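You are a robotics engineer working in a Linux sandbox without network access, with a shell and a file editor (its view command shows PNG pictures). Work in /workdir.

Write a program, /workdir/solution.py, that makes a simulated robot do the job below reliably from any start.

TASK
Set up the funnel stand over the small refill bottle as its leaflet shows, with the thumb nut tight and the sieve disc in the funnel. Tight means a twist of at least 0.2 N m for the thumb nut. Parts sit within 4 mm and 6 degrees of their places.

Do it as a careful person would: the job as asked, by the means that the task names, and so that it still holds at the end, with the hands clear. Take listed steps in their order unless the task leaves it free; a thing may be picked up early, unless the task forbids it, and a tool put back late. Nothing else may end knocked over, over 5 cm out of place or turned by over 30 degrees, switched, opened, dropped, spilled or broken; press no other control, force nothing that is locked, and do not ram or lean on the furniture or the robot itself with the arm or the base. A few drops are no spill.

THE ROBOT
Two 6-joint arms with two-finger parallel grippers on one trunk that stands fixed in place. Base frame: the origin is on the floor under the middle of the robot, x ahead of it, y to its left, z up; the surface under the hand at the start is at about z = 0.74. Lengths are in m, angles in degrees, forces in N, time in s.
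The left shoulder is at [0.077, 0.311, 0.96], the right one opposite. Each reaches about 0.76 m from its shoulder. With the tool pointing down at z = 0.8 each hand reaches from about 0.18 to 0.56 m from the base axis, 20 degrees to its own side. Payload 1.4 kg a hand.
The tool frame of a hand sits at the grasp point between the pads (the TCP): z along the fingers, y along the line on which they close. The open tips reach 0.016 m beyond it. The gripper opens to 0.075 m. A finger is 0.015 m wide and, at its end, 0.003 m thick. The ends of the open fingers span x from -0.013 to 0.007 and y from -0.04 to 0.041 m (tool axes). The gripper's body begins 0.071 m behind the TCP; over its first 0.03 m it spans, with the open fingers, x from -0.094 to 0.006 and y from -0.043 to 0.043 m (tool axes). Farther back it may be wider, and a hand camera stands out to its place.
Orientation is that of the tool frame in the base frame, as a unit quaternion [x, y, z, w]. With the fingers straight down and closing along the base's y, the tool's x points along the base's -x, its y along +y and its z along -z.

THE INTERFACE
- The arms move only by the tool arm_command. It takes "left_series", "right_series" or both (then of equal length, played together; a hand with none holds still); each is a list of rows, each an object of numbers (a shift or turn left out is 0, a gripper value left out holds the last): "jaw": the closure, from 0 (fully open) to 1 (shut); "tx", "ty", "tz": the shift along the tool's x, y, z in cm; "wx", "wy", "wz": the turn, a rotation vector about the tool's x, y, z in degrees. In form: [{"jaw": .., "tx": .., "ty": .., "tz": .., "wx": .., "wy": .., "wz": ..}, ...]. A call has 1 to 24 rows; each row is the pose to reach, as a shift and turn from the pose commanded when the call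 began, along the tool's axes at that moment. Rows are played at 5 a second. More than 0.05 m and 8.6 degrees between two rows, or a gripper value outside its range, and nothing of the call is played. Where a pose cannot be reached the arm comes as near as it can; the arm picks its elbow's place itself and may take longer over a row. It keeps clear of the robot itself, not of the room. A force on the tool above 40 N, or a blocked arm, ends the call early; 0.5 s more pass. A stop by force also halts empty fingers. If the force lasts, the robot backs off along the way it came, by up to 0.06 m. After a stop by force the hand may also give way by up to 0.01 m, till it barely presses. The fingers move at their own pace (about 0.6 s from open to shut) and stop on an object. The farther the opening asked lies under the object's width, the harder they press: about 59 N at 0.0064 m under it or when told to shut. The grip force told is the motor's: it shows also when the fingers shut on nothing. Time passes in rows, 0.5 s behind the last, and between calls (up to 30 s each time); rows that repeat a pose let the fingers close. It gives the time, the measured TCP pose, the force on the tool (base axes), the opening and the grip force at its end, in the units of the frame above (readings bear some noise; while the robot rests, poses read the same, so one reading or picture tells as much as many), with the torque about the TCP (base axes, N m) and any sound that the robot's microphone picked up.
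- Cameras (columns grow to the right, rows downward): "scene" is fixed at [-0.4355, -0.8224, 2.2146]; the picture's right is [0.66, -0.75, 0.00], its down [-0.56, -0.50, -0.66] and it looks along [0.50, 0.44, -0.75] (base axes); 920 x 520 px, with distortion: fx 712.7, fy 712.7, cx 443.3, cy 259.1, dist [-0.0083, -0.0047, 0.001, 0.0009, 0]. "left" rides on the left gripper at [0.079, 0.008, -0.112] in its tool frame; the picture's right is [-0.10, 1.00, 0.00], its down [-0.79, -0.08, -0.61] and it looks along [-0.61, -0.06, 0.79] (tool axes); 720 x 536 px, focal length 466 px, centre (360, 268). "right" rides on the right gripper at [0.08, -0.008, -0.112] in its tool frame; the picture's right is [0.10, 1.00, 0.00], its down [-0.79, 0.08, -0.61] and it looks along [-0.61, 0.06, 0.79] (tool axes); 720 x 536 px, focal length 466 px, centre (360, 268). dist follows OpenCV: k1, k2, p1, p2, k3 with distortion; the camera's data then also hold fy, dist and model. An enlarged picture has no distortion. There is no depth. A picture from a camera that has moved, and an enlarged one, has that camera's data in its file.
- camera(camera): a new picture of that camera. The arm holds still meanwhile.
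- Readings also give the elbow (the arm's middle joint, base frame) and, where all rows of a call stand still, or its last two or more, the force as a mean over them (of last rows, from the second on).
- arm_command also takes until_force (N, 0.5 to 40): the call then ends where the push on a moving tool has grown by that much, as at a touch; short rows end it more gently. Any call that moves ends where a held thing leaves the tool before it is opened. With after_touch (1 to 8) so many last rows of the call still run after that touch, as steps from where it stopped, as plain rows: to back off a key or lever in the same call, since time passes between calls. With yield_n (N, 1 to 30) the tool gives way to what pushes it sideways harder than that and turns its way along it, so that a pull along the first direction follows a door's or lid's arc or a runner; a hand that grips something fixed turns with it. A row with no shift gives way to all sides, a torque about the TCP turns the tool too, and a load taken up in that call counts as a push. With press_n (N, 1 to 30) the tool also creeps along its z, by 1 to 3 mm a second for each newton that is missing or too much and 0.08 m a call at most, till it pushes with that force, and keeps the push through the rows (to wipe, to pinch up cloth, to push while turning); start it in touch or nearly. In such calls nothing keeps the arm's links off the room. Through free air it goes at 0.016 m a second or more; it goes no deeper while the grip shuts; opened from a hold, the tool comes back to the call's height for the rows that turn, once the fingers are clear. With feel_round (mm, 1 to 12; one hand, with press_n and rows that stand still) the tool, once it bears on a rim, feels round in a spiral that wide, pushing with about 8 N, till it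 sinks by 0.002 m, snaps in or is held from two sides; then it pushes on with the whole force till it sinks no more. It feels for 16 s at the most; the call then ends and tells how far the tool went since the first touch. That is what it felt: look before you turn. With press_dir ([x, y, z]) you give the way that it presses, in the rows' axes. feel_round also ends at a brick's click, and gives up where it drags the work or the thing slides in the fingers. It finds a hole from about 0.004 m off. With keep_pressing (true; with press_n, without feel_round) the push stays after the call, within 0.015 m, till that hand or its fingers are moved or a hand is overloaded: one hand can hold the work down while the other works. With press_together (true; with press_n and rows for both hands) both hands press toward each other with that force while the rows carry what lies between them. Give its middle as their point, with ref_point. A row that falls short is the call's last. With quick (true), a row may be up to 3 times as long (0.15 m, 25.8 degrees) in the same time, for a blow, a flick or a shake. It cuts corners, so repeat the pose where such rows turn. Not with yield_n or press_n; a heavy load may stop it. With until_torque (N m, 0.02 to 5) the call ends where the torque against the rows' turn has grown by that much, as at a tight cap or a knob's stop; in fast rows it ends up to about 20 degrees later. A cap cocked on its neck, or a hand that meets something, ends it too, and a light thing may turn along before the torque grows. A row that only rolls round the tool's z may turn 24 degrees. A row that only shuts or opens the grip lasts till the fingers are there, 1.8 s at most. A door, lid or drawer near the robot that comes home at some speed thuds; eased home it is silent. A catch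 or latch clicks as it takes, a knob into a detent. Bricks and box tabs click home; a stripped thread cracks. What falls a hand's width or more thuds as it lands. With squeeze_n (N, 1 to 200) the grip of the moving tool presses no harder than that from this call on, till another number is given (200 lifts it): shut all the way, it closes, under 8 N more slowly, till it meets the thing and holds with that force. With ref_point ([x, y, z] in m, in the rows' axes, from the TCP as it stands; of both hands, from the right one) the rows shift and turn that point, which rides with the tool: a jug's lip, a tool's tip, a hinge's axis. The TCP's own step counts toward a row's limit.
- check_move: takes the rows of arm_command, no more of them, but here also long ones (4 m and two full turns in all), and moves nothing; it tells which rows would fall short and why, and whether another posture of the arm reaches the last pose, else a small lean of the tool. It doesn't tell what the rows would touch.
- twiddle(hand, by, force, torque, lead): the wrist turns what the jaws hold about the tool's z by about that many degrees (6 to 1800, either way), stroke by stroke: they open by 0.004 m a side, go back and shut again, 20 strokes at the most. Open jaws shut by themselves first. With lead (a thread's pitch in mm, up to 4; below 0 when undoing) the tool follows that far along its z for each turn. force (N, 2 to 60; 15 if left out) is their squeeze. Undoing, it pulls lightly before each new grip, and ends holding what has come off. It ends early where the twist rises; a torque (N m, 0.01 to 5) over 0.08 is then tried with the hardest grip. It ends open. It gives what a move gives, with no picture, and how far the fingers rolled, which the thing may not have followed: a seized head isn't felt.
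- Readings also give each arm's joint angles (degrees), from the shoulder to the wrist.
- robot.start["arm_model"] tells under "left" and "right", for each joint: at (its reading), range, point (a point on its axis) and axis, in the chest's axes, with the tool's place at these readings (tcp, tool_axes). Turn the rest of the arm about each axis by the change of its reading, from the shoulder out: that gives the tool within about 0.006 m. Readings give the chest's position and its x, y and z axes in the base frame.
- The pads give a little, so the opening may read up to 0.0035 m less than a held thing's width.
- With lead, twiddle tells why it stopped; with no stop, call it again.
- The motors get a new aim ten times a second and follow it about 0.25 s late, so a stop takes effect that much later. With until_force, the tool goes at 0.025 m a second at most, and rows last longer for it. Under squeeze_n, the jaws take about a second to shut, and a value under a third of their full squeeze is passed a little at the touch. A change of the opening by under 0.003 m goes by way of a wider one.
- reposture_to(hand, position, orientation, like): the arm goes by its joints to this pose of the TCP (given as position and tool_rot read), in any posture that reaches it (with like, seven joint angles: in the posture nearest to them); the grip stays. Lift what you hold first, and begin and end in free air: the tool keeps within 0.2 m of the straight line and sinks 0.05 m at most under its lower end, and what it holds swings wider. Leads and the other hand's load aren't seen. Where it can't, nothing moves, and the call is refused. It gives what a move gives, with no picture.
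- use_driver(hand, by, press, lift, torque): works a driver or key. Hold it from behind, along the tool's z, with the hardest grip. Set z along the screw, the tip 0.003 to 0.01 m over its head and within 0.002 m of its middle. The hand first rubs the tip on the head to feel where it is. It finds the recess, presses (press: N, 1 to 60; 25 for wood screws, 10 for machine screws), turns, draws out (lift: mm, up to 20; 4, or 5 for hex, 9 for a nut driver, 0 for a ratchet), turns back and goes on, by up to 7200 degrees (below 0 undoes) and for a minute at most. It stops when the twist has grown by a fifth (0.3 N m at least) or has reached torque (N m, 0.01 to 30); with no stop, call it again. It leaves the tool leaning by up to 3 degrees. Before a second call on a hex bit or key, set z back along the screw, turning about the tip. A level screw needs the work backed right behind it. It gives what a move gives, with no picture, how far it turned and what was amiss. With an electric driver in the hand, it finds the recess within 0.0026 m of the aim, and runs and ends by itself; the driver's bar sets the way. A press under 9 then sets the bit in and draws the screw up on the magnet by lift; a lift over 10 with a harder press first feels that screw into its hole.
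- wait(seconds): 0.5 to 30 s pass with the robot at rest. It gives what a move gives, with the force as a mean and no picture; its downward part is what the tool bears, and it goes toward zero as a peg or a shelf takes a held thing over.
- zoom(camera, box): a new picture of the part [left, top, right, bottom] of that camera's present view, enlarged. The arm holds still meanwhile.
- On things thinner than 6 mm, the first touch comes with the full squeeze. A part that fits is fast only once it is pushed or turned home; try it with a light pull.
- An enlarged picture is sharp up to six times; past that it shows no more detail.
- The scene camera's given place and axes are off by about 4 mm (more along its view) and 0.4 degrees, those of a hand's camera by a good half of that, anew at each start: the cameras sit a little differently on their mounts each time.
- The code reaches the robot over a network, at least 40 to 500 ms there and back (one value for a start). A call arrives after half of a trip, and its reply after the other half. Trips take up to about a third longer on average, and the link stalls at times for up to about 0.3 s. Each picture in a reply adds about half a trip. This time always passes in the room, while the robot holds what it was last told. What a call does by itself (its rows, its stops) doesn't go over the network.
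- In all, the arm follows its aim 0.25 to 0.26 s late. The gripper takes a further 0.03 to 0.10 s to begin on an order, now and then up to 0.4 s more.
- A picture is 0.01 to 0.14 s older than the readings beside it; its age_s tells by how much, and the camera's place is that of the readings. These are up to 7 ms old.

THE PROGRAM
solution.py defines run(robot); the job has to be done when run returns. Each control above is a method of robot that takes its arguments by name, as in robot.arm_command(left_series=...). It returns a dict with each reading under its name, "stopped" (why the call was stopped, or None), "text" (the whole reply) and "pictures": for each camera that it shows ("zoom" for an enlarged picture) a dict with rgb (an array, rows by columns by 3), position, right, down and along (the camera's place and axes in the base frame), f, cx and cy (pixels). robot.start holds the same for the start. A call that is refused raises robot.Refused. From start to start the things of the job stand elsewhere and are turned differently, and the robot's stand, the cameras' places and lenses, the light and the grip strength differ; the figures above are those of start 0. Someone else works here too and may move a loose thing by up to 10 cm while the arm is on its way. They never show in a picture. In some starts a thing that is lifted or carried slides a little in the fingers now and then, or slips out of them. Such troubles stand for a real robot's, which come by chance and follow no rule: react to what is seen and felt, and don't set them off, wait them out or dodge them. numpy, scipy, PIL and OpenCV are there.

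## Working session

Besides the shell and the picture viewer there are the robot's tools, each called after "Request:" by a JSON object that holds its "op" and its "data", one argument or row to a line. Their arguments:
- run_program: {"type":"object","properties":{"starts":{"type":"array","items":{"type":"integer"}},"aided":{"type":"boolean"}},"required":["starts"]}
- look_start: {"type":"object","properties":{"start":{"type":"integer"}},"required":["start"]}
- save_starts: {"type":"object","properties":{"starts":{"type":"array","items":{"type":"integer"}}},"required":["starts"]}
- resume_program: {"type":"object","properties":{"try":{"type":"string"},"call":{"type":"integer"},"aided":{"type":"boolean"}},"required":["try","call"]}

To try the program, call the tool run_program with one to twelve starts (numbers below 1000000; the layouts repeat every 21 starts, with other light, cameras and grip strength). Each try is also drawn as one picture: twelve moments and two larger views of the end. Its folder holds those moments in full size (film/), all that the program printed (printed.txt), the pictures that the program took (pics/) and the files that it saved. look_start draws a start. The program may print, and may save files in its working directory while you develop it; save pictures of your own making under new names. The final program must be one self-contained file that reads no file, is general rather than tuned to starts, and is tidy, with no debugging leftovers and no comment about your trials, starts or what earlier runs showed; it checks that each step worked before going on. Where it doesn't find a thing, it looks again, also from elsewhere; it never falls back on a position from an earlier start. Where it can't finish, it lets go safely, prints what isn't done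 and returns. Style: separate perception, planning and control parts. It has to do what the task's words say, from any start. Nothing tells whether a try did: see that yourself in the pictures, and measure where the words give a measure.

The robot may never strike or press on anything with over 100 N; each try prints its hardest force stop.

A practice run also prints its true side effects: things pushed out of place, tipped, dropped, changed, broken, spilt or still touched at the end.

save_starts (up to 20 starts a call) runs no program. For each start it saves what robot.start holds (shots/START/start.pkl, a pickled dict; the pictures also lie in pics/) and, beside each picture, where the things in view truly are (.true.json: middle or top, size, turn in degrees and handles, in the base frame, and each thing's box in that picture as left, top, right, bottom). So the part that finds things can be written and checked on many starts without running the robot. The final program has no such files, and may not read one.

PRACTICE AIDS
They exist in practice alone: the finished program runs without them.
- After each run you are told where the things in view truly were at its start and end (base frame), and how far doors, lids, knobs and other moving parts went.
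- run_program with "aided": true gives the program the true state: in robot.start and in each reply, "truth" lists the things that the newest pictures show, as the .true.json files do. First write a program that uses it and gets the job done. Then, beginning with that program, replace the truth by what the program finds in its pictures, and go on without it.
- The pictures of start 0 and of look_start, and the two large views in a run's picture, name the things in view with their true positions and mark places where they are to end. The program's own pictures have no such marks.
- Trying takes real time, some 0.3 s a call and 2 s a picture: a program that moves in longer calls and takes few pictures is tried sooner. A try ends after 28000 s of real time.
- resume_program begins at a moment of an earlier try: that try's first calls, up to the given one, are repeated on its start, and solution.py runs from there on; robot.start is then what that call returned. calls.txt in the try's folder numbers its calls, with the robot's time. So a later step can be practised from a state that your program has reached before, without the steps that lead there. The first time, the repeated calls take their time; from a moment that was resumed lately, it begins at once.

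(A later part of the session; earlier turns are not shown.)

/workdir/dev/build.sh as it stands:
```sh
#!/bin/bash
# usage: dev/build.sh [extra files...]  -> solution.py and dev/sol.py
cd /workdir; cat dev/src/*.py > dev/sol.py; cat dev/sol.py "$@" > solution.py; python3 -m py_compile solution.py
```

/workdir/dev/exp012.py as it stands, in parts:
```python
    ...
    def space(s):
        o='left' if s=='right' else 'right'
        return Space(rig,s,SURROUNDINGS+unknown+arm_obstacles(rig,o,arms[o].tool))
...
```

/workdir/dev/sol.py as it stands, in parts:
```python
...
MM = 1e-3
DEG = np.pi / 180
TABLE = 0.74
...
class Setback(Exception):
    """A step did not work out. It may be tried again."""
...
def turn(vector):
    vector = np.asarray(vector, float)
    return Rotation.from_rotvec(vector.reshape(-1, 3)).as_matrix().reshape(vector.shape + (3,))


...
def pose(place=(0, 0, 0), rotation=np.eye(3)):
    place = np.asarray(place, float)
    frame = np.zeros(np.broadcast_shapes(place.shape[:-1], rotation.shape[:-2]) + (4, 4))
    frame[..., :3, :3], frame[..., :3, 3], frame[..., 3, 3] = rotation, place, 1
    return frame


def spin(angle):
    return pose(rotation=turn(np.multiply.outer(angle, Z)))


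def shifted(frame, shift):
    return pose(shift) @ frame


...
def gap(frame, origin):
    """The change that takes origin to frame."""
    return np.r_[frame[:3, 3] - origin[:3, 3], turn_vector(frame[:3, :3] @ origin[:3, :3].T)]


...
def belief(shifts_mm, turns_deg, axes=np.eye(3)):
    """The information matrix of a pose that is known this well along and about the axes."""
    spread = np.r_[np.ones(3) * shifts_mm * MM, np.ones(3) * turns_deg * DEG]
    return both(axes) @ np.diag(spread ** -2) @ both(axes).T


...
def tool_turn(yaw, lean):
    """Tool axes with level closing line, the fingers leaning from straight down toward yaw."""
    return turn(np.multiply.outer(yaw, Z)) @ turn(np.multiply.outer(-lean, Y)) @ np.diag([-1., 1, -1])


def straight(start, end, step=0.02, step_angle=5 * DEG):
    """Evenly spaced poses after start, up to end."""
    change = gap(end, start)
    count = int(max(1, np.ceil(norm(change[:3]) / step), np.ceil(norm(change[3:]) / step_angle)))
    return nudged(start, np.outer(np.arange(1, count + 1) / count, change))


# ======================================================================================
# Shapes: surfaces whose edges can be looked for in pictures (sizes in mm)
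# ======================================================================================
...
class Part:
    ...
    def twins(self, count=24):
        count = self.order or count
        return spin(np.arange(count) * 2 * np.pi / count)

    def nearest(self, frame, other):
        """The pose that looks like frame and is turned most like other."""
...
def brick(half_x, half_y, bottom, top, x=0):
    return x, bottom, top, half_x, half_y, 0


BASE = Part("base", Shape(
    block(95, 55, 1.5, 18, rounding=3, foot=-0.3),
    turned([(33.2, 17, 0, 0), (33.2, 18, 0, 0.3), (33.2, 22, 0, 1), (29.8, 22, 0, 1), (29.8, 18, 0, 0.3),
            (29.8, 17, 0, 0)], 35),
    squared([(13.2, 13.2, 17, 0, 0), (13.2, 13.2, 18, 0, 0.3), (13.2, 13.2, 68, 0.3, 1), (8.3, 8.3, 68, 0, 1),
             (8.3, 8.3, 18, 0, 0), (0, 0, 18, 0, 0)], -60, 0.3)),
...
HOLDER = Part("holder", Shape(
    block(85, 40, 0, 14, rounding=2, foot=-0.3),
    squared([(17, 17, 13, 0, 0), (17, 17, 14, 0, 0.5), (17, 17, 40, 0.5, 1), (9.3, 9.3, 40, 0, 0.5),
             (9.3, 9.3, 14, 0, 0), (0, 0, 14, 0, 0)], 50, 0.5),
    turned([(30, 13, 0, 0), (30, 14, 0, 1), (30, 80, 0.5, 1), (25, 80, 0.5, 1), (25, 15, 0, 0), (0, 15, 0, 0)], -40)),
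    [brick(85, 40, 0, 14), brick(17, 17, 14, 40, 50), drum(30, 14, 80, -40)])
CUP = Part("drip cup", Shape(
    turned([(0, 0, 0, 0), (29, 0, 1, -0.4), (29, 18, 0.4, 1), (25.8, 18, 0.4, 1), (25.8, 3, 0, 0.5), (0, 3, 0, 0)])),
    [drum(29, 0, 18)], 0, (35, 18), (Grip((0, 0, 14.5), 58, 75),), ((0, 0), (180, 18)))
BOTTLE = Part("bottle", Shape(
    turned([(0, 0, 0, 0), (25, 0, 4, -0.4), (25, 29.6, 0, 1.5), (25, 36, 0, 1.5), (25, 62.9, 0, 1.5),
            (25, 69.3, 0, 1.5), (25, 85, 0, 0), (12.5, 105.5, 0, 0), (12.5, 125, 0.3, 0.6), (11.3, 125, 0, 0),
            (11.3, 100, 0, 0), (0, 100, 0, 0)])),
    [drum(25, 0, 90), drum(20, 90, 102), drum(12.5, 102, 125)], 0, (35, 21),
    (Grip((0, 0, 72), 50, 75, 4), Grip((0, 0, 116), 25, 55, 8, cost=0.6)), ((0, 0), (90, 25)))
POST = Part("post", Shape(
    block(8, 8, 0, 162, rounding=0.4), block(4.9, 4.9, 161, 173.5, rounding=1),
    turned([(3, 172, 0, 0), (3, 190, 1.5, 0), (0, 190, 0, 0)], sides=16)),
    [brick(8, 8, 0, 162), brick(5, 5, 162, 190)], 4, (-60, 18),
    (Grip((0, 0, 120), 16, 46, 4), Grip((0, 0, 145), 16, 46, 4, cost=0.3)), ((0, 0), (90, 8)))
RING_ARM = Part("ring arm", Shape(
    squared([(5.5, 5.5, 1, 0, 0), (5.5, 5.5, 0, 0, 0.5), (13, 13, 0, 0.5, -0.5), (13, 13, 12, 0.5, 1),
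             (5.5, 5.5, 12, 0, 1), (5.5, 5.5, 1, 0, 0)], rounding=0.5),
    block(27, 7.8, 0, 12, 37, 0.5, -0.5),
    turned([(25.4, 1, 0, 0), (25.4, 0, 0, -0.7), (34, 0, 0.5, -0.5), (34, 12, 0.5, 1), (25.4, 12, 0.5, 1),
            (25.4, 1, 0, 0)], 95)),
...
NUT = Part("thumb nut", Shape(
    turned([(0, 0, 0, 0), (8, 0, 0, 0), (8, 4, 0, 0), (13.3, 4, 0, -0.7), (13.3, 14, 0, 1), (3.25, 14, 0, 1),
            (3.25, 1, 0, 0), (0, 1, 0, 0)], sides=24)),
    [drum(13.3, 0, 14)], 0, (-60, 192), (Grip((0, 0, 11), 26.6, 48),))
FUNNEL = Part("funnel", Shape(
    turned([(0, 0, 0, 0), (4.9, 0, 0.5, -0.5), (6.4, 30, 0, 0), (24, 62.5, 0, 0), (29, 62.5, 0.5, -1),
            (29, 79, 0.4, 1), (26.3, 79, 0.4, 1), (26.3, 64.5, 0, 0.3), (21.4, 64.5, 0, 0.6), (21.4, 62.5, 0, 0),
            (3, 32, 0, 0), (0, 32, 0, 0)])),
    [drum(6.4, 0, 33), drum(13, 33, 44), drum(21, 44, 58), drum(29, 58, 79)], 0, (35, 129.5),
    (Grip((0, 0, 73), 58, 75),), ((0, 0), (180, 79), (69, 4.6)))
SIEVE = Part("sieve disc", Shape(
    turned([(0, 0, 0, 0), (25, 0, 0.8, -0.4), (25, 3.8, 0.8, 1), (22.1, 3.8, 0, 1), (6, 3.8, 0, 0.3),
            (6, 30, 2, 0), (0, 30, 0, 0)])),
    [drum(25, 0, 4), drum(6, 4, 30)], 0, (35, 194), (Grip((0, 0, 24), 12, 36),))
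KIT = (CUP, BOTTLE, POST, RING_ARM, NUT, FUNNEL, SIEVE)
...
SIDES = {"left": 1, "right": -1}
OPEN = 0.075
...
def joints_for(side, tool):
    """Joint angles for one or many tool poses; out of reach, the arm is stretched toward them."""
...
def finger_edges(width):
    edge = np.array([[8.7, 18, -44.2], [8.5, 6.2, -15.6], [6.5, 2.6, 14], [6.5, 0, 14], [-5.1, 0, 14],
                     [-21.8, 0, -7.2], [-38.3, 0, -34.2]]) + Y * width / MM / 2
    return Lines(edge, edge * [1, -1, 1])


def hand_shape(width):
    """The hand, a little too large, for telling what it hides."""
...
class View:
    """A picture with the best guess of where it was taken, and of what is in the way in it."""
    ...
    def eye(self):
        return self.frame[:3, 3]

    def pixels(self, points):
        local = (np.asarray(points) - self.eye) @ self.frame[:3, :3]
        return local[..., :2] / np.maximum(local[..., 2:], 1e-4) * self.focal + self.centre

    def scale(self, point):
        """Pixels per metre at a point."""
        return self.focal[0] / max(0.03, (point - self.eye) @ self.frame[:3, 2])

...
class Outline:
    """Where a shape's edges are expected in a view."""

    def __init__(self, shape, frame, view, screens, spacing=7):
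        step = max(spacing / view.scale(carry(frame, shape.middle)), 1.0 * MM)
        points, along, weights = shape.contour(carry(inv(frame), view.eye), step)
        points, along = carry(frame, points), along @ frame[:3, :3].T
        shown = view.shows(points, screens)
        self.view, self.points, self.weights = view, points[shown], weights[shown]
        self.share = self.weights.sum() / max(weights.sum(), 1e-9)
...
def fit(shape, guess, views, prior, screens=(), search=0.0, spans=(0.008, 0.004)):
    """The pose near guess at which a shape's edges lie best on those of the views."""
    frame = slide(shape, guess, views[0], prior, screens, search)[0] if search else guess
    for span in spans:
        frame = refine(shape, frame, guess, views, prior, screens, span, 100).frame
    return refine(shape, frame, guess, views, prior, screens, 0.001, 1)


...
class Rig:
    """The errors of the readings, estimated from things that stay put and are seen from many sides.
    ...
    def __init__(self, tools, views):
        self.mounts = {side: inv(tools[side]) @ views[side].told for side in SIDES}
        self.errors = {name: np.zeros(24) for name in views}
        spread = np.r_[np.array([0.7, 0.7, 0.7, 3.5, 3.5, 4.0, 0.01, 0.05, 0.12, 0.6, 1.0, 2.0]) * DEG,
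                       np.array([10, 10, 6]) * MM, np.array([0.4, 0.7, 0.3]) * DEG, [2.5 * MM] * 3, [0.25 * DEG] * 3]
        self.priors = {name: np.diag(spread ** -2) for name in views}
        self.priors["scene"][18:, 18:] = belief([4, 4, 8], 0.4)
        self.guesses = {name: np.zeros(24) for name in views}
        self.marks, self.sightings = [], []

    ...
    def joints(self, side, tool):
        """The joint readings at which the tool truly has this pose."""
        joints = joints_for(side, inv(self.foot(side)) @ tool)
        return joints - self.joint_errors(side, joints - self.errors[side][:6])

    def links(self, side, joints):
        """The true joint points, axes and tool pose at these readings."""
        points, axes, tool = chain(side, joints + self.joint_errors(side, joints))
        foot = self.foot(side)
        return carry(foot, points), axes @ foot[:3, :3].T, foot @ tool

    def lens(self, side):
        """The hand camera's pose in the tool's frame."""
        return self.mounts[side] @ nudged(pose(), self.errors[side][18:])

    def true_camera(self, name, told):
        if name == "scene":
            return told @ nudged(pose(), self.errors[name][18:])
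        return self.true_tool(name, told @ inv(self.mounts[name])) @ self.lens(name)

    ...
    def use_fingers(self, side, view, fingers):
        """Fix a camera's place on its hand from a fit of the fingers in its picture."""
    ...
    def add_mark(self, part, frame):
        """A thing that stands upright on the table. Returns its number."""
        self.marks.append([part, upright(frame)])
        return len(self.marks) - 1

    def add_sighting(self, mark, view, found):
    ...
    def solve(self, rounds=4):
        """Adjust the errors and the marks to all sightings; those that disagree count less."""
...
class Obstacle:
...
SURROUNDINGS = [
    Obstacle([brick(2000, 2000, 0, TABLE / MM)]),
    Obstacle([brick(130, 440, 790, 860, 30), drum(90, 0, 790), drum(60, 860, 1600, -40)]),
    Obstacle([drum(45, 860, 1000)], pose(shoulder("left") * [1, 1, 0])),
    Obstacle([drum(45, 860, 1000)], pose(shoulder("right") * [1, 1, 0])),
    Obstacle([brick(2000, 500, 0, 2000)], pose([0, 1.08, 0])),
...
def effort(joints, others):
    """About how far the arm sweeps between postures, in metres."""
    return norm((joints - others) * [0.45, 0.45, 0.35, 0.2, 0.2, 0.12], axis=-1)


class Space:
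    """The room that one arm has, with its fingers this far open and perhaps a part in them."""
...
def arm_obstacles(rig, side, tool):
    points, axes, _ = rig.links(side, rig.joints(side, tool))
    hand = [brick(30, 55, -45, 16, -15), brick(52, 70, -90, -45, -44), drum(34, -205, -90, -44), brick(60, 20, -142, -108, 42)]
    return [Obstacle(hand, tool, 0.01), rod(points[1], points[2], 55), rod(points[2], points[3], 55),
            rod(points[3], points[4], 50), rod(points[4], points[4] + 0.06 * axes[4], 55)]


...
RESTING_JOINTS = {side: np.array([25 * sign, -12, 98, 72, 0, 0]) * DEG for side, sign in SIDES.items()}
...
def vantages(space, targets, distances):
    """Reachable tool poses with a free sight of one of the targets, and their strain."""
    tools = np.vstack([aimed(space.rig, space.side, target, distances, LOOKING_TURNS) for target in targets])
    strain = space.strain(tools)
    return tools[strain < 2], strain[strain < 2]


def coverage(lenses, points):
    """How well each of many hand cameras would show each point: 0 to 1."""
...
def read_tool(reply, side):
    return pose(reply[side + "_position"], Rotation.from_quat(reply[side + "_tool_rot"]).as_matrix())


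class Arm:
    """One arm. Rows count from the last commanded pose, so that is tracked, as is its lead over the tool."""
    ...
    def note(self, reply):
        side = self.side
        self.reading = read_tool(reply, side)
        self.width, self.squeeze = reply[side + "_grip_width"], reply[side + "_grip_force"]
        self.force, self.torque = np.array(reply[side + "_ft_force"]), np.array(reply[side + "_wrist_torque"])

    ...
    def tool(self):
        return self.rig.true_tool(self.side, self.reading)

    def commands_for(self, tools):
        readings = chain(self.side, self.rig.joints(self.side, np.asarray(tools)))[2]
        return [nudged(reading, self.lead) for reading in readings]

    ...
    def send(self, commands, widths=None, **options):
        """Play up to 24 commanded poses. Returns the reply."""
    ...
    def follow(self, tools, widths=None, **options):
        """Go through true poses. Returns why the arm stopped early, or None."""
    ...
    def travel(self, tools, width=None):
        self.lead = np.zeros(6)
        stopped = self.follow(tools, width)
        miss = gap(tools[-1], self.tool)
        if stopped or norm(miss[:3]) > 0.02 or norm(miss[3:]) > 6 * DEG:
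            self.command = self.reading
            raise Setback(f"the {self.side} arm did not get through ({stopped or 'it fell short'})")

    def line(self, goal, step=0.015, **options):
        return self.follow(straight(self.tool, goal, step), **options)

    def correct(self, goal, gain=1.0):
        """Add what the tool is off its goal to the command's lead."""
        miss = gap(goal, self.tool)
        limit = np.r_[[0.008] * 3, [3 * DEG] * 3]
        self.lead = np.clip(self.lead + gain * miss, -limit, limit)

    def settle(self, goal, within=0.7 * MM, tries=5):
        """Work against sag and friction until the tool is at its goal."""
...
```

View /workdir/tmp/a.png

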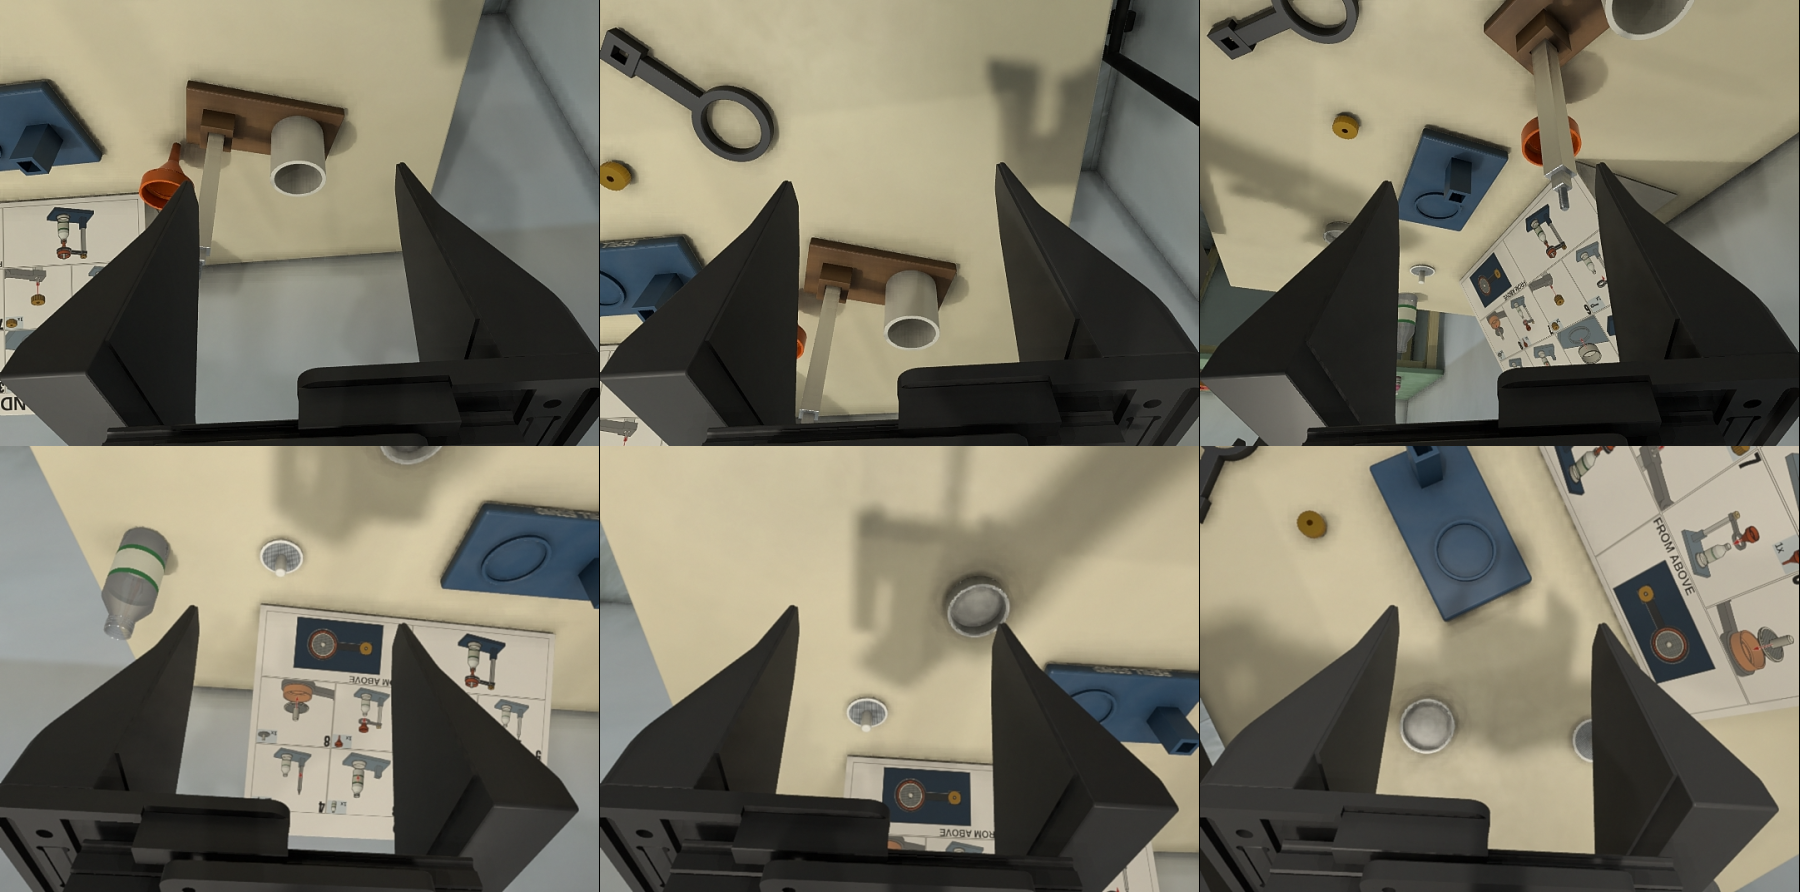

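```bash
cd /workdir/dev/src && cat >> 50_planning.py <<'EOF'


# ======================================================================================
# Planning: how to take a part so that it can also be put where it belongs
# ======================================================================================

BACK_OFF = pose([0, 0, -0.06])
LEANS = np.arange(-180, 180, 7.5) * DEG


@dataclass
class Transfer:
    side: str
    grip: Grip
    hold: np.ndarray        # the tool's pose in the part's frame
    start: np.ndarray       # the part's pose, turned as it is to be taken
    goal: np.ndarray        # the part's pose, turned as it is to be put down
    cost: float


def holds(grip):
    """Tool poses in a part's frame that put the pads on this grip."""
    rotations = np.concatenate([tool_turn(yaw * DEG, LEANS) for yaw in grip.yaws])
    return pose((np.array(grip.point) - grip.depth * rotations[..., 2]) * MM, rotations)


def handling_strain(space, frames, grasps, rise):
    """The strain of each grasp on a part at each of its frames, with coming, going and lifting."""
    tools = frames @ grasps[:, None]
    strain = space.strain(tools)
    for variant in (tools @ BACK_OFF, shifted(tools, rise * Z)):
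        able = np.isfinite(strain)
        if able.any():
            strain[able] = np.maximum(strain[able], 0.6 * space.strain(variant[able]))
    return strain + 0.15 * ((np.arcsin(tools[..., 2, 0].clip(-1, 1)) + 20 * DEG) / (20 * DEG)) ** 2


def plan_transfer(rig, part, start, goal, obstacles, rises, sides=SIDES):
    """The easiest way for one hand to move a part from start to goal; None if there is none."""
    best = None
    starts, goals = start @ part.twins(), goal @ part.twins()
    for side, grip in itertools.product(sides, part.grips):
        grasps = holds(grip)
        taking, putting = (
            handling_strain(Space(rig, side, obstacles + [Obstacle(part.bulk, frames[0])], grip.opening * MM),
                            frames, grasps, rise)
            for frames, rise in zip((starts, goals), rises))
        sweep = effort(*(joints_for(side, frames @ grasps[:, None])[index]
                         for frames, index in ((starts, np.s_[:, :, None]), (goals, np.s_[:, None]))))
        costs = taking[:, :, None] + putting[:, None] + 0.5 * sweep + grip.cost
        g, s, e = np.unravel_index(costs.argmin(), costs.shape)
        if costs[g, s, e] < (best.cost if best else np.inf):
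            best = Transfer(side, grip, grasps[g], starts[s], goals[e], costs[g, s, e])
    return best
EOF
cd /workdir; dev/build.sh; cat > dev/truthlib.py <<'EOF'
import json
KEY={'cup':CUP,'bottle':BOTTLE,'post':POST,'arm':RING_ARM,'funnel':FUNNEL,'disc':SIEVE,'nut':NUT,'base':BASE,'holder':HOLDER}
def truth_frames(items):
    out={}
    for t in items:
        p=KEY.get(t['name'].split()[-1])
        if p is None: continue
        T=pose([*t['centre'][:2],t['foot_top_z'][0]])@spin(t['yaw']*DEG)
        if p is RING_ARM: T=T@pose([-.058,0,0])
        if t['tilt']>170: T=T@pose([0,0,t['size'][2]],turn(np.pi*Y))
        out[p]=T
    return out
EOF
cat > tmp/t14.py <<'EOF'
import sys;sys.path.insert(0,'dev')
from sol import *
exec(open('dev/truthlib.py').read())
import pickle,time
np.set_printoptions(precision=2,suppress=True,linewidth=200)
st=pickle.load(open('shots/0/start.pkl','rb'))
rig=Rig({s:read_tool(st,s) for s in SIDES},{n:View(n,p) for n,p in st['pictures'].items()})
L=json.load(open('layouts.json'))
for k,v in L.items():
    W=truth_frames(v.values())
    if BASE not in W: continue
    out=[];t0=time.time()
    for part in KIT:
        goal=W[BASE]@pose([part.seat[0]*MM,0,part.seat[1]*MM])
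        obs=SURROUNDINGS+[Obstacle(p.bulk,T) for p,T in W.items() if p is not part]
        t=plan_transfer(rig,part,W[part],goal,obs,(.04,.07 if part in(POST,FUNNEL) else .04))
        if t is None: out.append(f'{part.name[:4]}:NONE         ')
        else: out.append(f"{part.name[:4]}:{t.side[0]}{part.grips.index(t.grip)} {np.arcsin(-(t.goal@t.hold)[2,0])/DEG:3.0f} {t.cost:4.1f}")
        W[part]=goal
    print(k.rjust(2),' | '.join(out),round(time.time()-t0,1))
EOF
python3 tmp/t14.py
```

```text
 0 drip:r0  22  0.2 | bott:r0  22  0.1 | post:l0  45  0.5 | ring:r1  22  2.0 | thum:r0  38  0.4 | funn:r0  38  0.5 | siev:r0  30  0.3 1.0
 1 drip:r0  22  0.1 | bott:l0  22  0.1 | post:l1  22  0.4 | ring:r0  38  0.4 | thum:l0  22  0.1 | funn:r0  38  0.4 | siev:r0  30  0.2 1.1
 2 drip:r0  22  0.1 | bott:r0  22  0.2 | post:l0  45  0.5 | ring:r0 -30  2.9 | thum:r0  38  0.4 | funn:l0  52  1.0 | siev:r0  30  0.2 1.1
 4 drip:r0  22  0.1 | bott:r0  22  0.4 | post:r0  52  1.0 | ring:r0  22  0.2 | thum:r0  30  0.2 | funn:r0  22  0.2 | siev:r0  22  0.2 0.9
 5 drip:r0  22  0.1 | bott:r0  22  0.2 | post:l0  45  0.6 | ring:r0  45  1.0 | thum:r0  30  0.2 | funn:r0  52  1.0 | siev:r0  30  0.2 0.8
 6 drip:r0  22  0.2 | bott:r0  30  0.3 | post:l0  52  1.0 | ring:NONE          | thum:r0  45  0.6 | funn:l0  52  1.1 | siev:r0  38  0.3 0.7
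 7 drip:r0  22  0.1 | bott:l0  30  0.1 | post:l1  30  0.5 | ring:r1  45  2.1 | thum:r0  30  0.3 | funn:l0  45  0.6 | siev:r0  22  0.2 1.0
 8 drip:r0  22  0.2 | bott:r0  22  0.2 | post:l1  30  0.5 | ring:NONE          | thum:r0  30  0.2 | funn:r0  38  0.4 | siev:r0  22  0.2 1.3
 9 drip:r0  22  0.1 | bott:r0  22  0.2 | post:r0  45  0.6 | ring:r1  30  1.3 | thum:r0  22  0.2 | funn:r0  30  0.3 | siev:r0  22  0.2 1.2
10 drip:r0  22  0.1 | bott:l0  22  0.1 | post:l1  22  0.4 | ring:NONE          | thum:l0  22  0.2 | funn:l0  30  0.3 | siev:l0  30  0.2 1.3
11 drip:r0  22  0.1 | bott:r0  22  0.1 | post:l0  45  0.6 | ring:l1  45  3.4 | thum:r0  22  0.3 | funn:l0  45  0.7 | siev:r0  22  0.2 1.1
12 drip:r0  22  0.2 | bott:r0  22  0.1 | post:l0  45  0.7 | ring:r1  38  1.5 | thum:l0  45  0.6 | funn:l0  52  1.0 | siev:r0  30  0.2 1.1
14 drip:r0  22  0.1 | bott:r0  22  0.2 | post:l1  22  0.4 | ring:NONE          | thum:l0  30  0.2 | funn:r0  38  0.4 | siev:r0  30  0.2 1.2
15 drip:r0  22  0.1 | bott:r0  22  0.1 | post:l0  45  0.6 | ring:NONE          | thum:r0  38  0.3 | funn:l0  45  0.7 | siev:r0  30  0.3 1.2
16 drip:r0  30  0.2 | bott:l0  30  0.2 | post:l1  22  0.4 | ring:NONE          | thum:l0  22  0.2 | funn:l0  30  0.3 | siev:l0  30  0.2 1.1
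18 drip:r0  22  0.1 | bott:l0  30  0.2 | post:l1  30  0.5 | ring:r0  30  1.6 | thum:l0  30  0.2 | funn:r0  30  0.3 | siev:r0  22  0.2 1.3
19 drip:r0  22  0.1 | bott:l0  30  0.1 | post:l1  30  0.5 | ring:NONE          | thum:l0  30  0.3 | funn:l0  38  0.5 | siev:r0  22  0.2 1.3
20 drip:r0  22  0.1 | bott:r0  22  0.1 | post:l1  30  0.5 | ring:l0  38  0.5 | thum:r0  30  0.2 | funn:l0  38  0.5 | siev:r0  22  0.3 1.1
```

```bash
cd /workdir/dev/src && cat > 65_cell.py <<'EOF'


# ======================================================================================
# The workplace: arms, cameras and what is known to stand where
# ======================================================================================

def other(side):
    return "right" if side == "left" else "left"


class Workplace:
    def __init__(self, robot):
        self.robot = robot
        self.first_views = {name: View(name, picture) for name, picture in robot.start["pictures"].items()}
        self.rig = Rig({side: read_tool(robot.start, side) for side in SIDES}, self.first_views)
        self.arms = {side: Arm(robot, self.rig, side) for side in SIDES}
        self.things = {}
        self.unknown = [Obstacle([brick(1000, 1000, 0, 945, 1170)]), Obstacle([brick(500, 1000, 0, 1010, 1130)])]

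    def placed(self, view):
        view.frame = self.rig.true_camera(view.camera, view.told)
        view.screens = [(hand_shape(arm.width), arm.tool) for arm in self.arms.values()]
        return view

    def view(self, camera):
        return self.placed(View(camera, self.robot.camera(camera=camera)["pictures"][camera]))

    def zoom(self, camera, point, size):
        """An enlarged view of about size metres around a point; None if that is out of the picture."""
        whole = self.first_views[camera]
        whole.frame = (self.arms[camera].tool @ self.rig.lens(camera) if camera in SIDES
                       else self.rig.true_camera(camera, whole.told))
        middle = whole.pixels(point)
        if (middle < 0).any() or (middle > whole.size).any():
            return None
        half = whole.size * np.clip(size * whole.scale(point) / whole.size[1], 1 / 6, 1) / 2
        middle = np.clip(middle, half, whole.size - half)
        box = np.r_[middle - half, middle + half].astype(int).tolist()
        return self.placed(View(camera, self.robot.zoom(camera=camera, box=box)["pictures"]["zoom"]))

    def screens(self, *but):
        return [(part.shape, frame) for part, frame in self.things.items() if part not in but]

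    def obstacles(self, *but):
        things = [Obstacle(part.bulk, frame) for part, frame in self.things.items() if part not in but]
        return SURROUNDINGS + self.unknown + things

    def space(self, side, width=None):
        arm, partner = self.arms[side], self.arms[other(side)]
        obstacles = self.obstacles() + arm_obstacles(self.rig, partner.side, partner.tool)
        return Space(self.rig, side, obstacles, arm.width if width is None else width, arm.load)

    def go(self, side, tool, width=None):
        arm = self.arms[side]
        space = self.space(side, max(arm.width, width or 0))
        for wanted in (0.03, 0.015, 0.006):
            route = space.route(arm.tool, tool, wanted)
            if route is not None:
                return arm.travel(route, width)
        raise Setback(f"no free way for the {side} arm")

    def rest(self, side):
        resting = self.rig.links(side, RESTING_JOINTS[side])[2]
        if norm(gap(resting, self.arms[side].tool)[:3]) > 0.03:
            self.go(side, resting)
EOF
cd /workdir; cat > dev/aid.py <<'EOF'


import pickle,time,json,os
np.set_printoptions(precision=2,suppress=True,linewidth=200)
U=np.array([1e3,1e3,1e3,1/DEG,1/DEG,1/DEG])
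KEY={'cup':CUP,'bottle':BOTTLE,'post':POST,'arm':RING_ARM,'funnel':FUNNEL,'disc':SIEVE,'nut':NUT,'base':BASE,'holder':HOLDER}
def truth_frames(items):
    out={}
    for t in items:
        p=KEY.get(t['name'].split()[-1])
        if p is None: continue
        T=pose([*t['centre'][:2],t['foot_top_z'][0]])@spin(t['yaw']*DEG)
        if p is RING_ARM: T=T@pose([-.058,0,0])
        if t['tilt']>170: T=T@pose([0,0,t['size'][2]],turn(np.pi*Y))
        out[p]=T
    return out
class Spy:
    def __init__(s,robot): s.r=robot;s.start=robot.start;s.Refused=robot.Refused;s.n=0;s.last=robot.start;s.truth={}
    def __getattr__(s,k):
        def f(**kw):
            r=getattr(s.r,k)(**kw);s.n+=1;s.last=r
            for t in r.get('truth',[]): s.truth[t['name'].split()[-1]]=t
            return r
        return f
    def tr(s,*names): return ' '.join(f"{n}:{s.truth[n]['centre']} y{s.truth[n]['yaw']} t{s.truth[n]['tilt']}" for n in names if n in s.truth)
NPIC=[0]
def draw(view,items,screens=(),tag=''):
    im=np.ascontiguousarray(view.rgb[:,:,::-1])
    for (sh,T),col in zip(items,[(0,255,0),(255,0,255),(255,255,0),(0,255,255)]*5):
        for p in Outline(sh,T,view,[s for s in screens if s[0] is not sh]).pixels: cv2.circle(im,(int(p[0]*8),int(p[1]*8)),7,col,-1,cv2.LINE_AA,3)
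    NPIC[0]+=1;cv2.putText(im,tag,(3,18),0,0.6,(0,0,255),2);cv2.imwrite(f'd{NPIC[0]:03d}.jpg',im)
def aided_setup(w):
    W=truth_frames(w.robot.start['truth']);rig=w.rig
    for s,a in w.arms.items():
        v=w.first_views[s];rig.use_fingers(s,v,fit(finger_edges(a.width),a.reading,[v],belief(3,.3),search=.006))
    for s in SIDES: w.rest(s)
    m=rig.add_mark(BASE,W[BASE])
    for s in SIDES:
        tools,strain=vantages(w.space(s,OPEN),[W[BASE][:3,3]+.02*Z],[.28,.36,.44]);q=rig.joints(s,tools)
        steep=coverage(tools@rig.lens(s),W[BASE][None,:3,3])[:,0];ok=(steep>.85)&(strain<1);tools,q=tools[ok],q[ok];far=np.full(len(q),9.)
        for k in range(5):
            i=far.argmax() if k else effort(q,rig.joints(s,w.arms[s].tool)).argmin()
            far=np.minimum(far,norm((q-q[i])*[2,1,1,1,1,.6],axis=1))
            w.go(s,tools[i],OPEN);v=w.view(s);B=rig.marks[m][1]
            f=fit(BASE.shape,B,[v],belief(30,6),search=.06 if k==0 else .02);f=fit(BASE.shape,f.frame,[v],belief(10,2))
            print('cal',s,round(f.score,2),gap(f.frame,B)*U)
            if f.score>.5: rig.add_sighting(m,v,f);rig.solve()
        w.rest(s)
    D=rig.marks[m][1]@inv(W[BASE]);w.things={p:D@T for p,T in W.items()};w.unknown=w.unknown[1:];print('gauge',gap(rig.marks[m][1],W[BASE])*U)
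def save(w,name):
    d=dict(rig={k:v for k,v in w.rig.__dict__.items() if k not in('marks','sightings')},things={p.name:T for p,T in w.things.items()},views={k:dict(v.__dict__,screens=[]) for k,v in w.first_views.items()},
      arms={s:(a.command,a.lead,a.load and (a.load[0].name,a.load[1]),a.reading,a.width) for s,a in w.arms.items()},extra=getattr(w,'extra',None))
    pickle.dump(d,open(name+'.pkl','wb'));print('SAVED',name,'call',w.robot.n)
def load(robot,path):
    d=pickle.load(open(path,'rb'));P={p.name:p for p in KIT+(BASE,HOLDER)};w=Workplace.__new__(Workplace);w.robot=robot
    w.rig=Rig.__new__(Rig);w.rig.__dict__.update(d['rig'],marks=[],sightings=[]);w.things={P[k]:T for k,T in d['things'].items() if k in P};w.first_views={};w.arms={}
    for k,x in d['views'].items(): v=w.first_views[k]=View.__new__(View);v.__dict__.update(x)
    for s,(c,l,ld,r,wd) in d['arms'].items():
        a=w.arms[s]=Arm.__new__(Arm);a.robot,a.rig,a.side,a.command,a.lead,a.load,a.reading,a.width=robot,w.rig,s,c,l,ld and (P[ld[0]],ld[1]),r,wd
        if s+'_position' in robot.start: a.note(robot.start)
    w.unknown=[Obstacle([brick(500,1000,0,1010,1130)])];w.extra=d['extra'];return w
def say(a,goal,tag=''):
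    print(f'  {tag} miss',gap(a.tool,goal)*U,'lead',a.lead[:3]*1e3,'F',a.force,'M',a.torque,'w',round(a.width*1e3,1),a.squeeze)
def seat(w,part): return w.things[BASE]@pose([part.seat[0]*MM,0,part.seat[1]*MM])
def take(w,part,rise=.04,sides=SIDES):
    t=plan_transfer(w.rig,part,w.things[part],seat(w,part),w.obstacles(part),(rise,.07 if part in(POST,FUNNEL) else .04),sides)
    a=w.arms[t.side];w.rest(other(t.side));print(part.name,t.side,t.grip,np.arcsin(-(t.goal@t.hold)[2,0])/DEG,t.cost)
    w.go(t.side,t.start@t.hold@BACK_OFF,t.grip.opening*MM);v=w.view(t.side)
    f=fit(part.shape,t.start,[v],belief([10,10,2],[.4,.4,3]),w.screens(part),search=.015);draw(v,[(part.shape,f.frame)],tag='pre '+part.name)
    print(' seen',round(f.score,2),round(f.share,2),gap(f.frame,t.start)*U)
    T=part.nearest(f.frame,t.start)@t.hold
    a.line(T@pose([0,0,-.02]));a.correct(T@pose([0,0,-.02]));a.line(T,.01);a.settle(T);say(a,T,'at')
    a.grip(0,40);say(a,T,'shut');del w.things[part]
    G=inv(a.tool)@part.nearest(f.frame,t.start);G[1,3]=inv(t.hold)[1,3]
    a.line(shifted(T,rise*Z));v=w.view(t.side)
    h=fit(part.shape,a.tool@G,[v],belief([3,.6,3],[.7,4,.7],a.tool[:3,:3]));draw(v,[(part.shape,h.frame)],tag='held '+part.name)
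    G2=inv(a.tool)@part.nearest(h.frame,a.tool@G);print(' held',round(h.score,2),round(h.share,2),gap(G2,inv(t.hold))*U,'expected',gap(G,inv(t.hold))*U,'sd',np.sqrt(np.diag(inv(h.information+np.eye(6))))*U)
    a.load=(part,G2);w.extra=dict(side=t.side,goal=t.goal,opening=t.grip.opening*MM);return a
def hover(w,part,receiver,height):
    a=w.arms[w.extra['side']];goal=w.extra['goal'];G=a.load[1]
    T=shifted(goal,height*Z)@inv(G);w.go(a.side,T);a.settle(T);v=w.view(a.side)
    h=fit(part.shape,a.tool@G,[v],belief([2,.6,2],[.7,2,.7],a.tool[:3,:3]));G2=inv(a.tool)@part.nearest(h.frame,a.tool@G)
    print(' held',round(h.score,2),round(h.share,2),gap(G2,G)*U);a.load=(part,G2)
    R=w.things[receiver];r=fit(receiver.shape,R,[v],belief(2.5,.4),w.screens(receiver)+[(part.shape,h.frame)])
    D=receiver.nearest(r.frame,R)@inv(R);print(' receiver',round(r.score,2),round(r.share,2),gap(D@goal,goal)*U)
    draw(v,[(part.shape,h.frame),(receiver.shape,r.frame)],[(part.shape,h.frame)],'hover '+part.name)
    return a,D@goal
def lower(w,a,goal,heights,name):
    for z in heights:
        T=shifted(goal,z*MM*Z)@inv(a.load[1]);a.line(T,.005);say(a,T,f'z={z}');print('     ',w.robot.tr(name))
        m=gap(T,a.tool)
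        if m[2]<-.004: return False
        lead=a.lead[2];a.correct(T,.7);a.lead[2]=lead
    return True
def release(w,a,goal):
    part=a.load[0];a.grip(w.extra['opening']);a.load=None;w.things[part]=goal;a.line(a.tool@BACK_OFF)
    v=w.view(a.side);f=fit(part.shape,goal,[v],belief(3,2),w.screens(part));draw(v,[(part.shape,f.frame)],w.screens(),'after '+part.name)
    print(' after',round(f.score,2),gap(part.nearest(f.frame,goal),goal)*U,w.robot.tr(part.name.split()[-1]))
EOF
cat > dev/exp014.py <<'EOF'
def run(robot):
    robot=Spy(robot);w=Workplace(robot);aided_setup(w);save(w,'cal')
    a=w.arms['right'];T=pose([.40,-.40,TABLE+.0174],tool_turn(0,20*DEG));w.go('right',shifted(T,.03*Z),0.0)
    a.line(shifted(T,.008*Z));a.settle(shifted(T,.008*Z))
    for z in (6,4,2,1,0,-1,-2,-3,-4,-6,-8,-10,-6,-2,2,6):
        a.follow([shifted(T,z*MM*Z)]);say(a,T,f'touch {z}')
    for F in (4,8):
        a.line(shifted(T,.02*Z));r=a.send(a.commands_for(straight(a.tool,shifted(T,-.008*Z),.004)),until_force=F);say(a,T,f'until {F}');print(r['stopped'])
    a.line(shifted(T,.006*Z));r=a.send([a.command]*8,press_n=5);say(a,T,'press');print(r['text'][:300])
    a.line(shifted(T,.04*Z))
    a=take(w,CUP);a,g=hover(w,CUP,BASE,.025);lower(w,a,g,(12,7,5,2,0,-1.5),'cup');release(w,a,g)
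    a=take(w,BOTTLE);a,g=hover(w,BOTTLE,BASE,.04);lower(w,a,g,(25,18,12,6,0,-1.5),'bottle');release(w,a,g)
    a=take(w,POST,.045);a,g=hover(w,POST,BASE,.07);save(w,'post');lower(w,a,g,(60,54,52,49,45,40,35,25,15,5,0),'post')
    v=w.view(a.side);w.zoom('scene',g[:3,3]+.05*Z,.1)
EOF
dev/build.sh dev/aid.py dev/exp014.py; python3 -c "
import pickle,json,glob
for s in range(21):
    print(s,[t['name'].split()[-1] for t in pickle.load(open(f'/workdir/shots/{s}/start.pkl','rb')).get('truth',[])][7:],end='; ')"
```

```text
0 []; 1 []; 2 []; 3 []; 4 []; 5 []; 6 []; 7 []; 8 []; 9 []; 10 []; 11 []; 12 []; 13 []; 14 []; 15 []; 16 []; 17 []; 18 []; 19 []; 20 []; 
```

Request:
{"op": "run_program", "data": {
  "starts": [20],
  "aided": true
}}

```text
start 20: the program ran to its end; ended at 241 s after 149 calls; force stops 0; side effects: fs post is still touched; picture: runs/014_start20/film.png
truly, at the start (base frame, m): drip cup middle [0.414, -0.21, 0.749], turned -23.0 degrees; small refill bottle middle [0.547, -0.246, 0.802], turned 73.0 degrees; square post middle [0.564, 0.147, 0.849], turned -82.0 degrees; ring arm middle [0.387, 0.224, 0.746], turned 54.0 degrees; small orange funnel middle [0.571, 0.326, 0.779], turned -146.0 degrees; sieve disc middle [0.236, -0.217, 0.755], turned -174.0 degrees; thumb nut middle [0.363, 0.017, 0.747], turned 9.0 degrees; funnel stand base middle [0.47, -0.05, 0.774], turned -90.0 degrees; funnel holder middle [0.556, 0.197, 0.78], turned -82.0 degrees
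truly, at the end (base frame, m): drip cup middle [0.47, -0.086, 0.767], turned 32.0 degrees; small refill bottle middle [0.502, -0.027, 0.789], turned 164.0 degrees; square post middle [0.472, 0.009, 0.902], turned -90.0 degrees; ring arm middle [0.387, 0.224, 0.746], turned 54.0 degrees; small orange funnel middle [0.571, 0.326, 0.779], turned -146.0 degrees; thumb nut middle [0.363, 0.017, 0.747], turned 9.0 degrees; funnel stand base middle [0.47, -0.05, 0.774], turned -90.0 degrees; funnel holder middle [0.554, 0.197, 0.78], turned -83.0 degrees; funnel stand leaflet middle [0.73, -0.084, 0.873], turned -89.0 degrees
6  0.05  1.65 -0.07] expected [-0.04  0.   -1.36 -0.12  0.17  0.03] sd [0.39 0.24 0.64 0.34 0.49 4.61]
 held 0.64 0.75 [ 0.58  0.35  0.09  0.03  0.39 -0.02]
 receiver 0.77 0.26 [ 0.04 -1.81  2.96 -0.03 -0.11 -0.21]
  z=25 miss [-1.12  0.65 -0.44 -0.04 -0.29  0.08] lead [-2.05 -1.47  8.  ] F [-3.  -0.5  0.6] M [ 0.02  0.05 -0.04] w 47.0 32.1
      bottle:[0.466, -0.088, 0.852] y120.0 t2
  z=18 miss [ 0.14 -0.95  0.67  0.2  -0.12 -0.11] lead [-1.26 -1.92  8.  ] F [-8.1 -2.9 -1.4] M [-0.01 -0.16 -0.04] w 47.0 32.6
      bottle:[0.468, -0.089, 0.846] y120.0 t2
  z=12 miss [ 1.11  0.14  2.26  0.32 -0.34 -0.09] lead [-1.37 -1.26  8.  ] F [ 0.  -0.1  1. ] M [-0.03  0.05  0.01] w 47.0 32.4
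      bottle:[0.469, -0.089, 0.842] y120.0 t3
  z=6 miss [ 0.58 -0.16  2.27  0.09  0.07 -0.08] lead [-2.14 -1.36  8.  ] F [-0.6 -0.3  0.1] M [0.01 0.02 0.  ] w 47.0 31.9
      bottle:[0.468, -0.089, 0.836] y120.0 t2
  z=0 miss [ 0.99 -0.16  7.36  0.03 -0.34 -0.08] lead [-2.54 -1.25  8.  ] F [1.2 1.  5.3] M [-0.14  0.32 -0.04] w 47.0 33.2
      bottle:[0.468, -0.089, 0.835] y120.0 t2
 after 0.24 [-1.34  1.36 -0.64 -0.12 -2.95  0.  ] bottle:[0.502, -0.027, 0.789] y164.0 t108
post left Grip(point=(0, 0, 120), width=16, opening=46, depth=4, yaws=(0,), cost=0) 45.0 0.5524847621420961
 seen 0.77 0.72 [-2.58  1.15  4.84  0.1   0.02 -0.62]
  at miss [-0.38 -0.06 -1.77  0.    0.15 -0.39] lead [-0.5   1.65 -0.24] F [-3.7  2.  -0.2] M [-0.02 -0.04 -0.01] w 46.0 0.1
  shut miss [-0.09 -0.86 -0.39 -0.01  0.   -0.02] lead [-0.5   1.65 -0.24] F [-0.3  0.3  0.2] M [ 0.01  0.03 -0.01] w 15.7 35.3
 held 0.79 0.34 [-1.86  0.7  -0.67  0.28 -1.29  0.29] expected [-0.42  0.   -0.13 -0.02 -0.   -0.01] sd [5.42 0.44 0.28 0.27 3.47 0.84]
 held 0.9 0.34 [-0.   -0.29 -0.18  0.16  0.22  0.28]
 receiver 0.0 0.0 [-0. -0.  0.  0.  0.  0.]
SAVED post call 143
  z=60 miss [ 0.59  0.49  1.35  0.24 -0.04  0.18] lead [4.47 1.09 8.  ] F [ 0.4 -1.8  1. ] M [0.02 0.08 0.03] w 15.7 35.2
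      post:[0.473, 0.009, 0.909] y-89.0 t1
  z=54 miss [ 0.44  0.27  2.85  0.14 -0.19  0.14] lead [4.05 0.74 8.  ] F [ 5.6 -6.1  0.4] M [0.05 0.12 0.  ] w 15.7 34.8
      post:[0.473, 0.009, 0.904] y-89.0 t1
  z=52 miss [ 0.44  1.1   2.26 -0.08 -0.05  0.05] lead [3.75 0.56 8.  ] F [ 1.3 -2.1  1. ] M [0.04 0.15 0.02] w 15.7 36.0
      post:[0.472, 0.009, 0.902] y-90.0 t1
  z=49 miss [ 0.35  1.    5.06  0.03 -0.04  0.09] lead [ 3.44 -0.21  8.  ] F [ 2.  -2.8  3.7] M [0.02 0.2  0.05] w 15.7 35.3
      post:[0.472, 0.009, 0.902] y-90.0 t1
```

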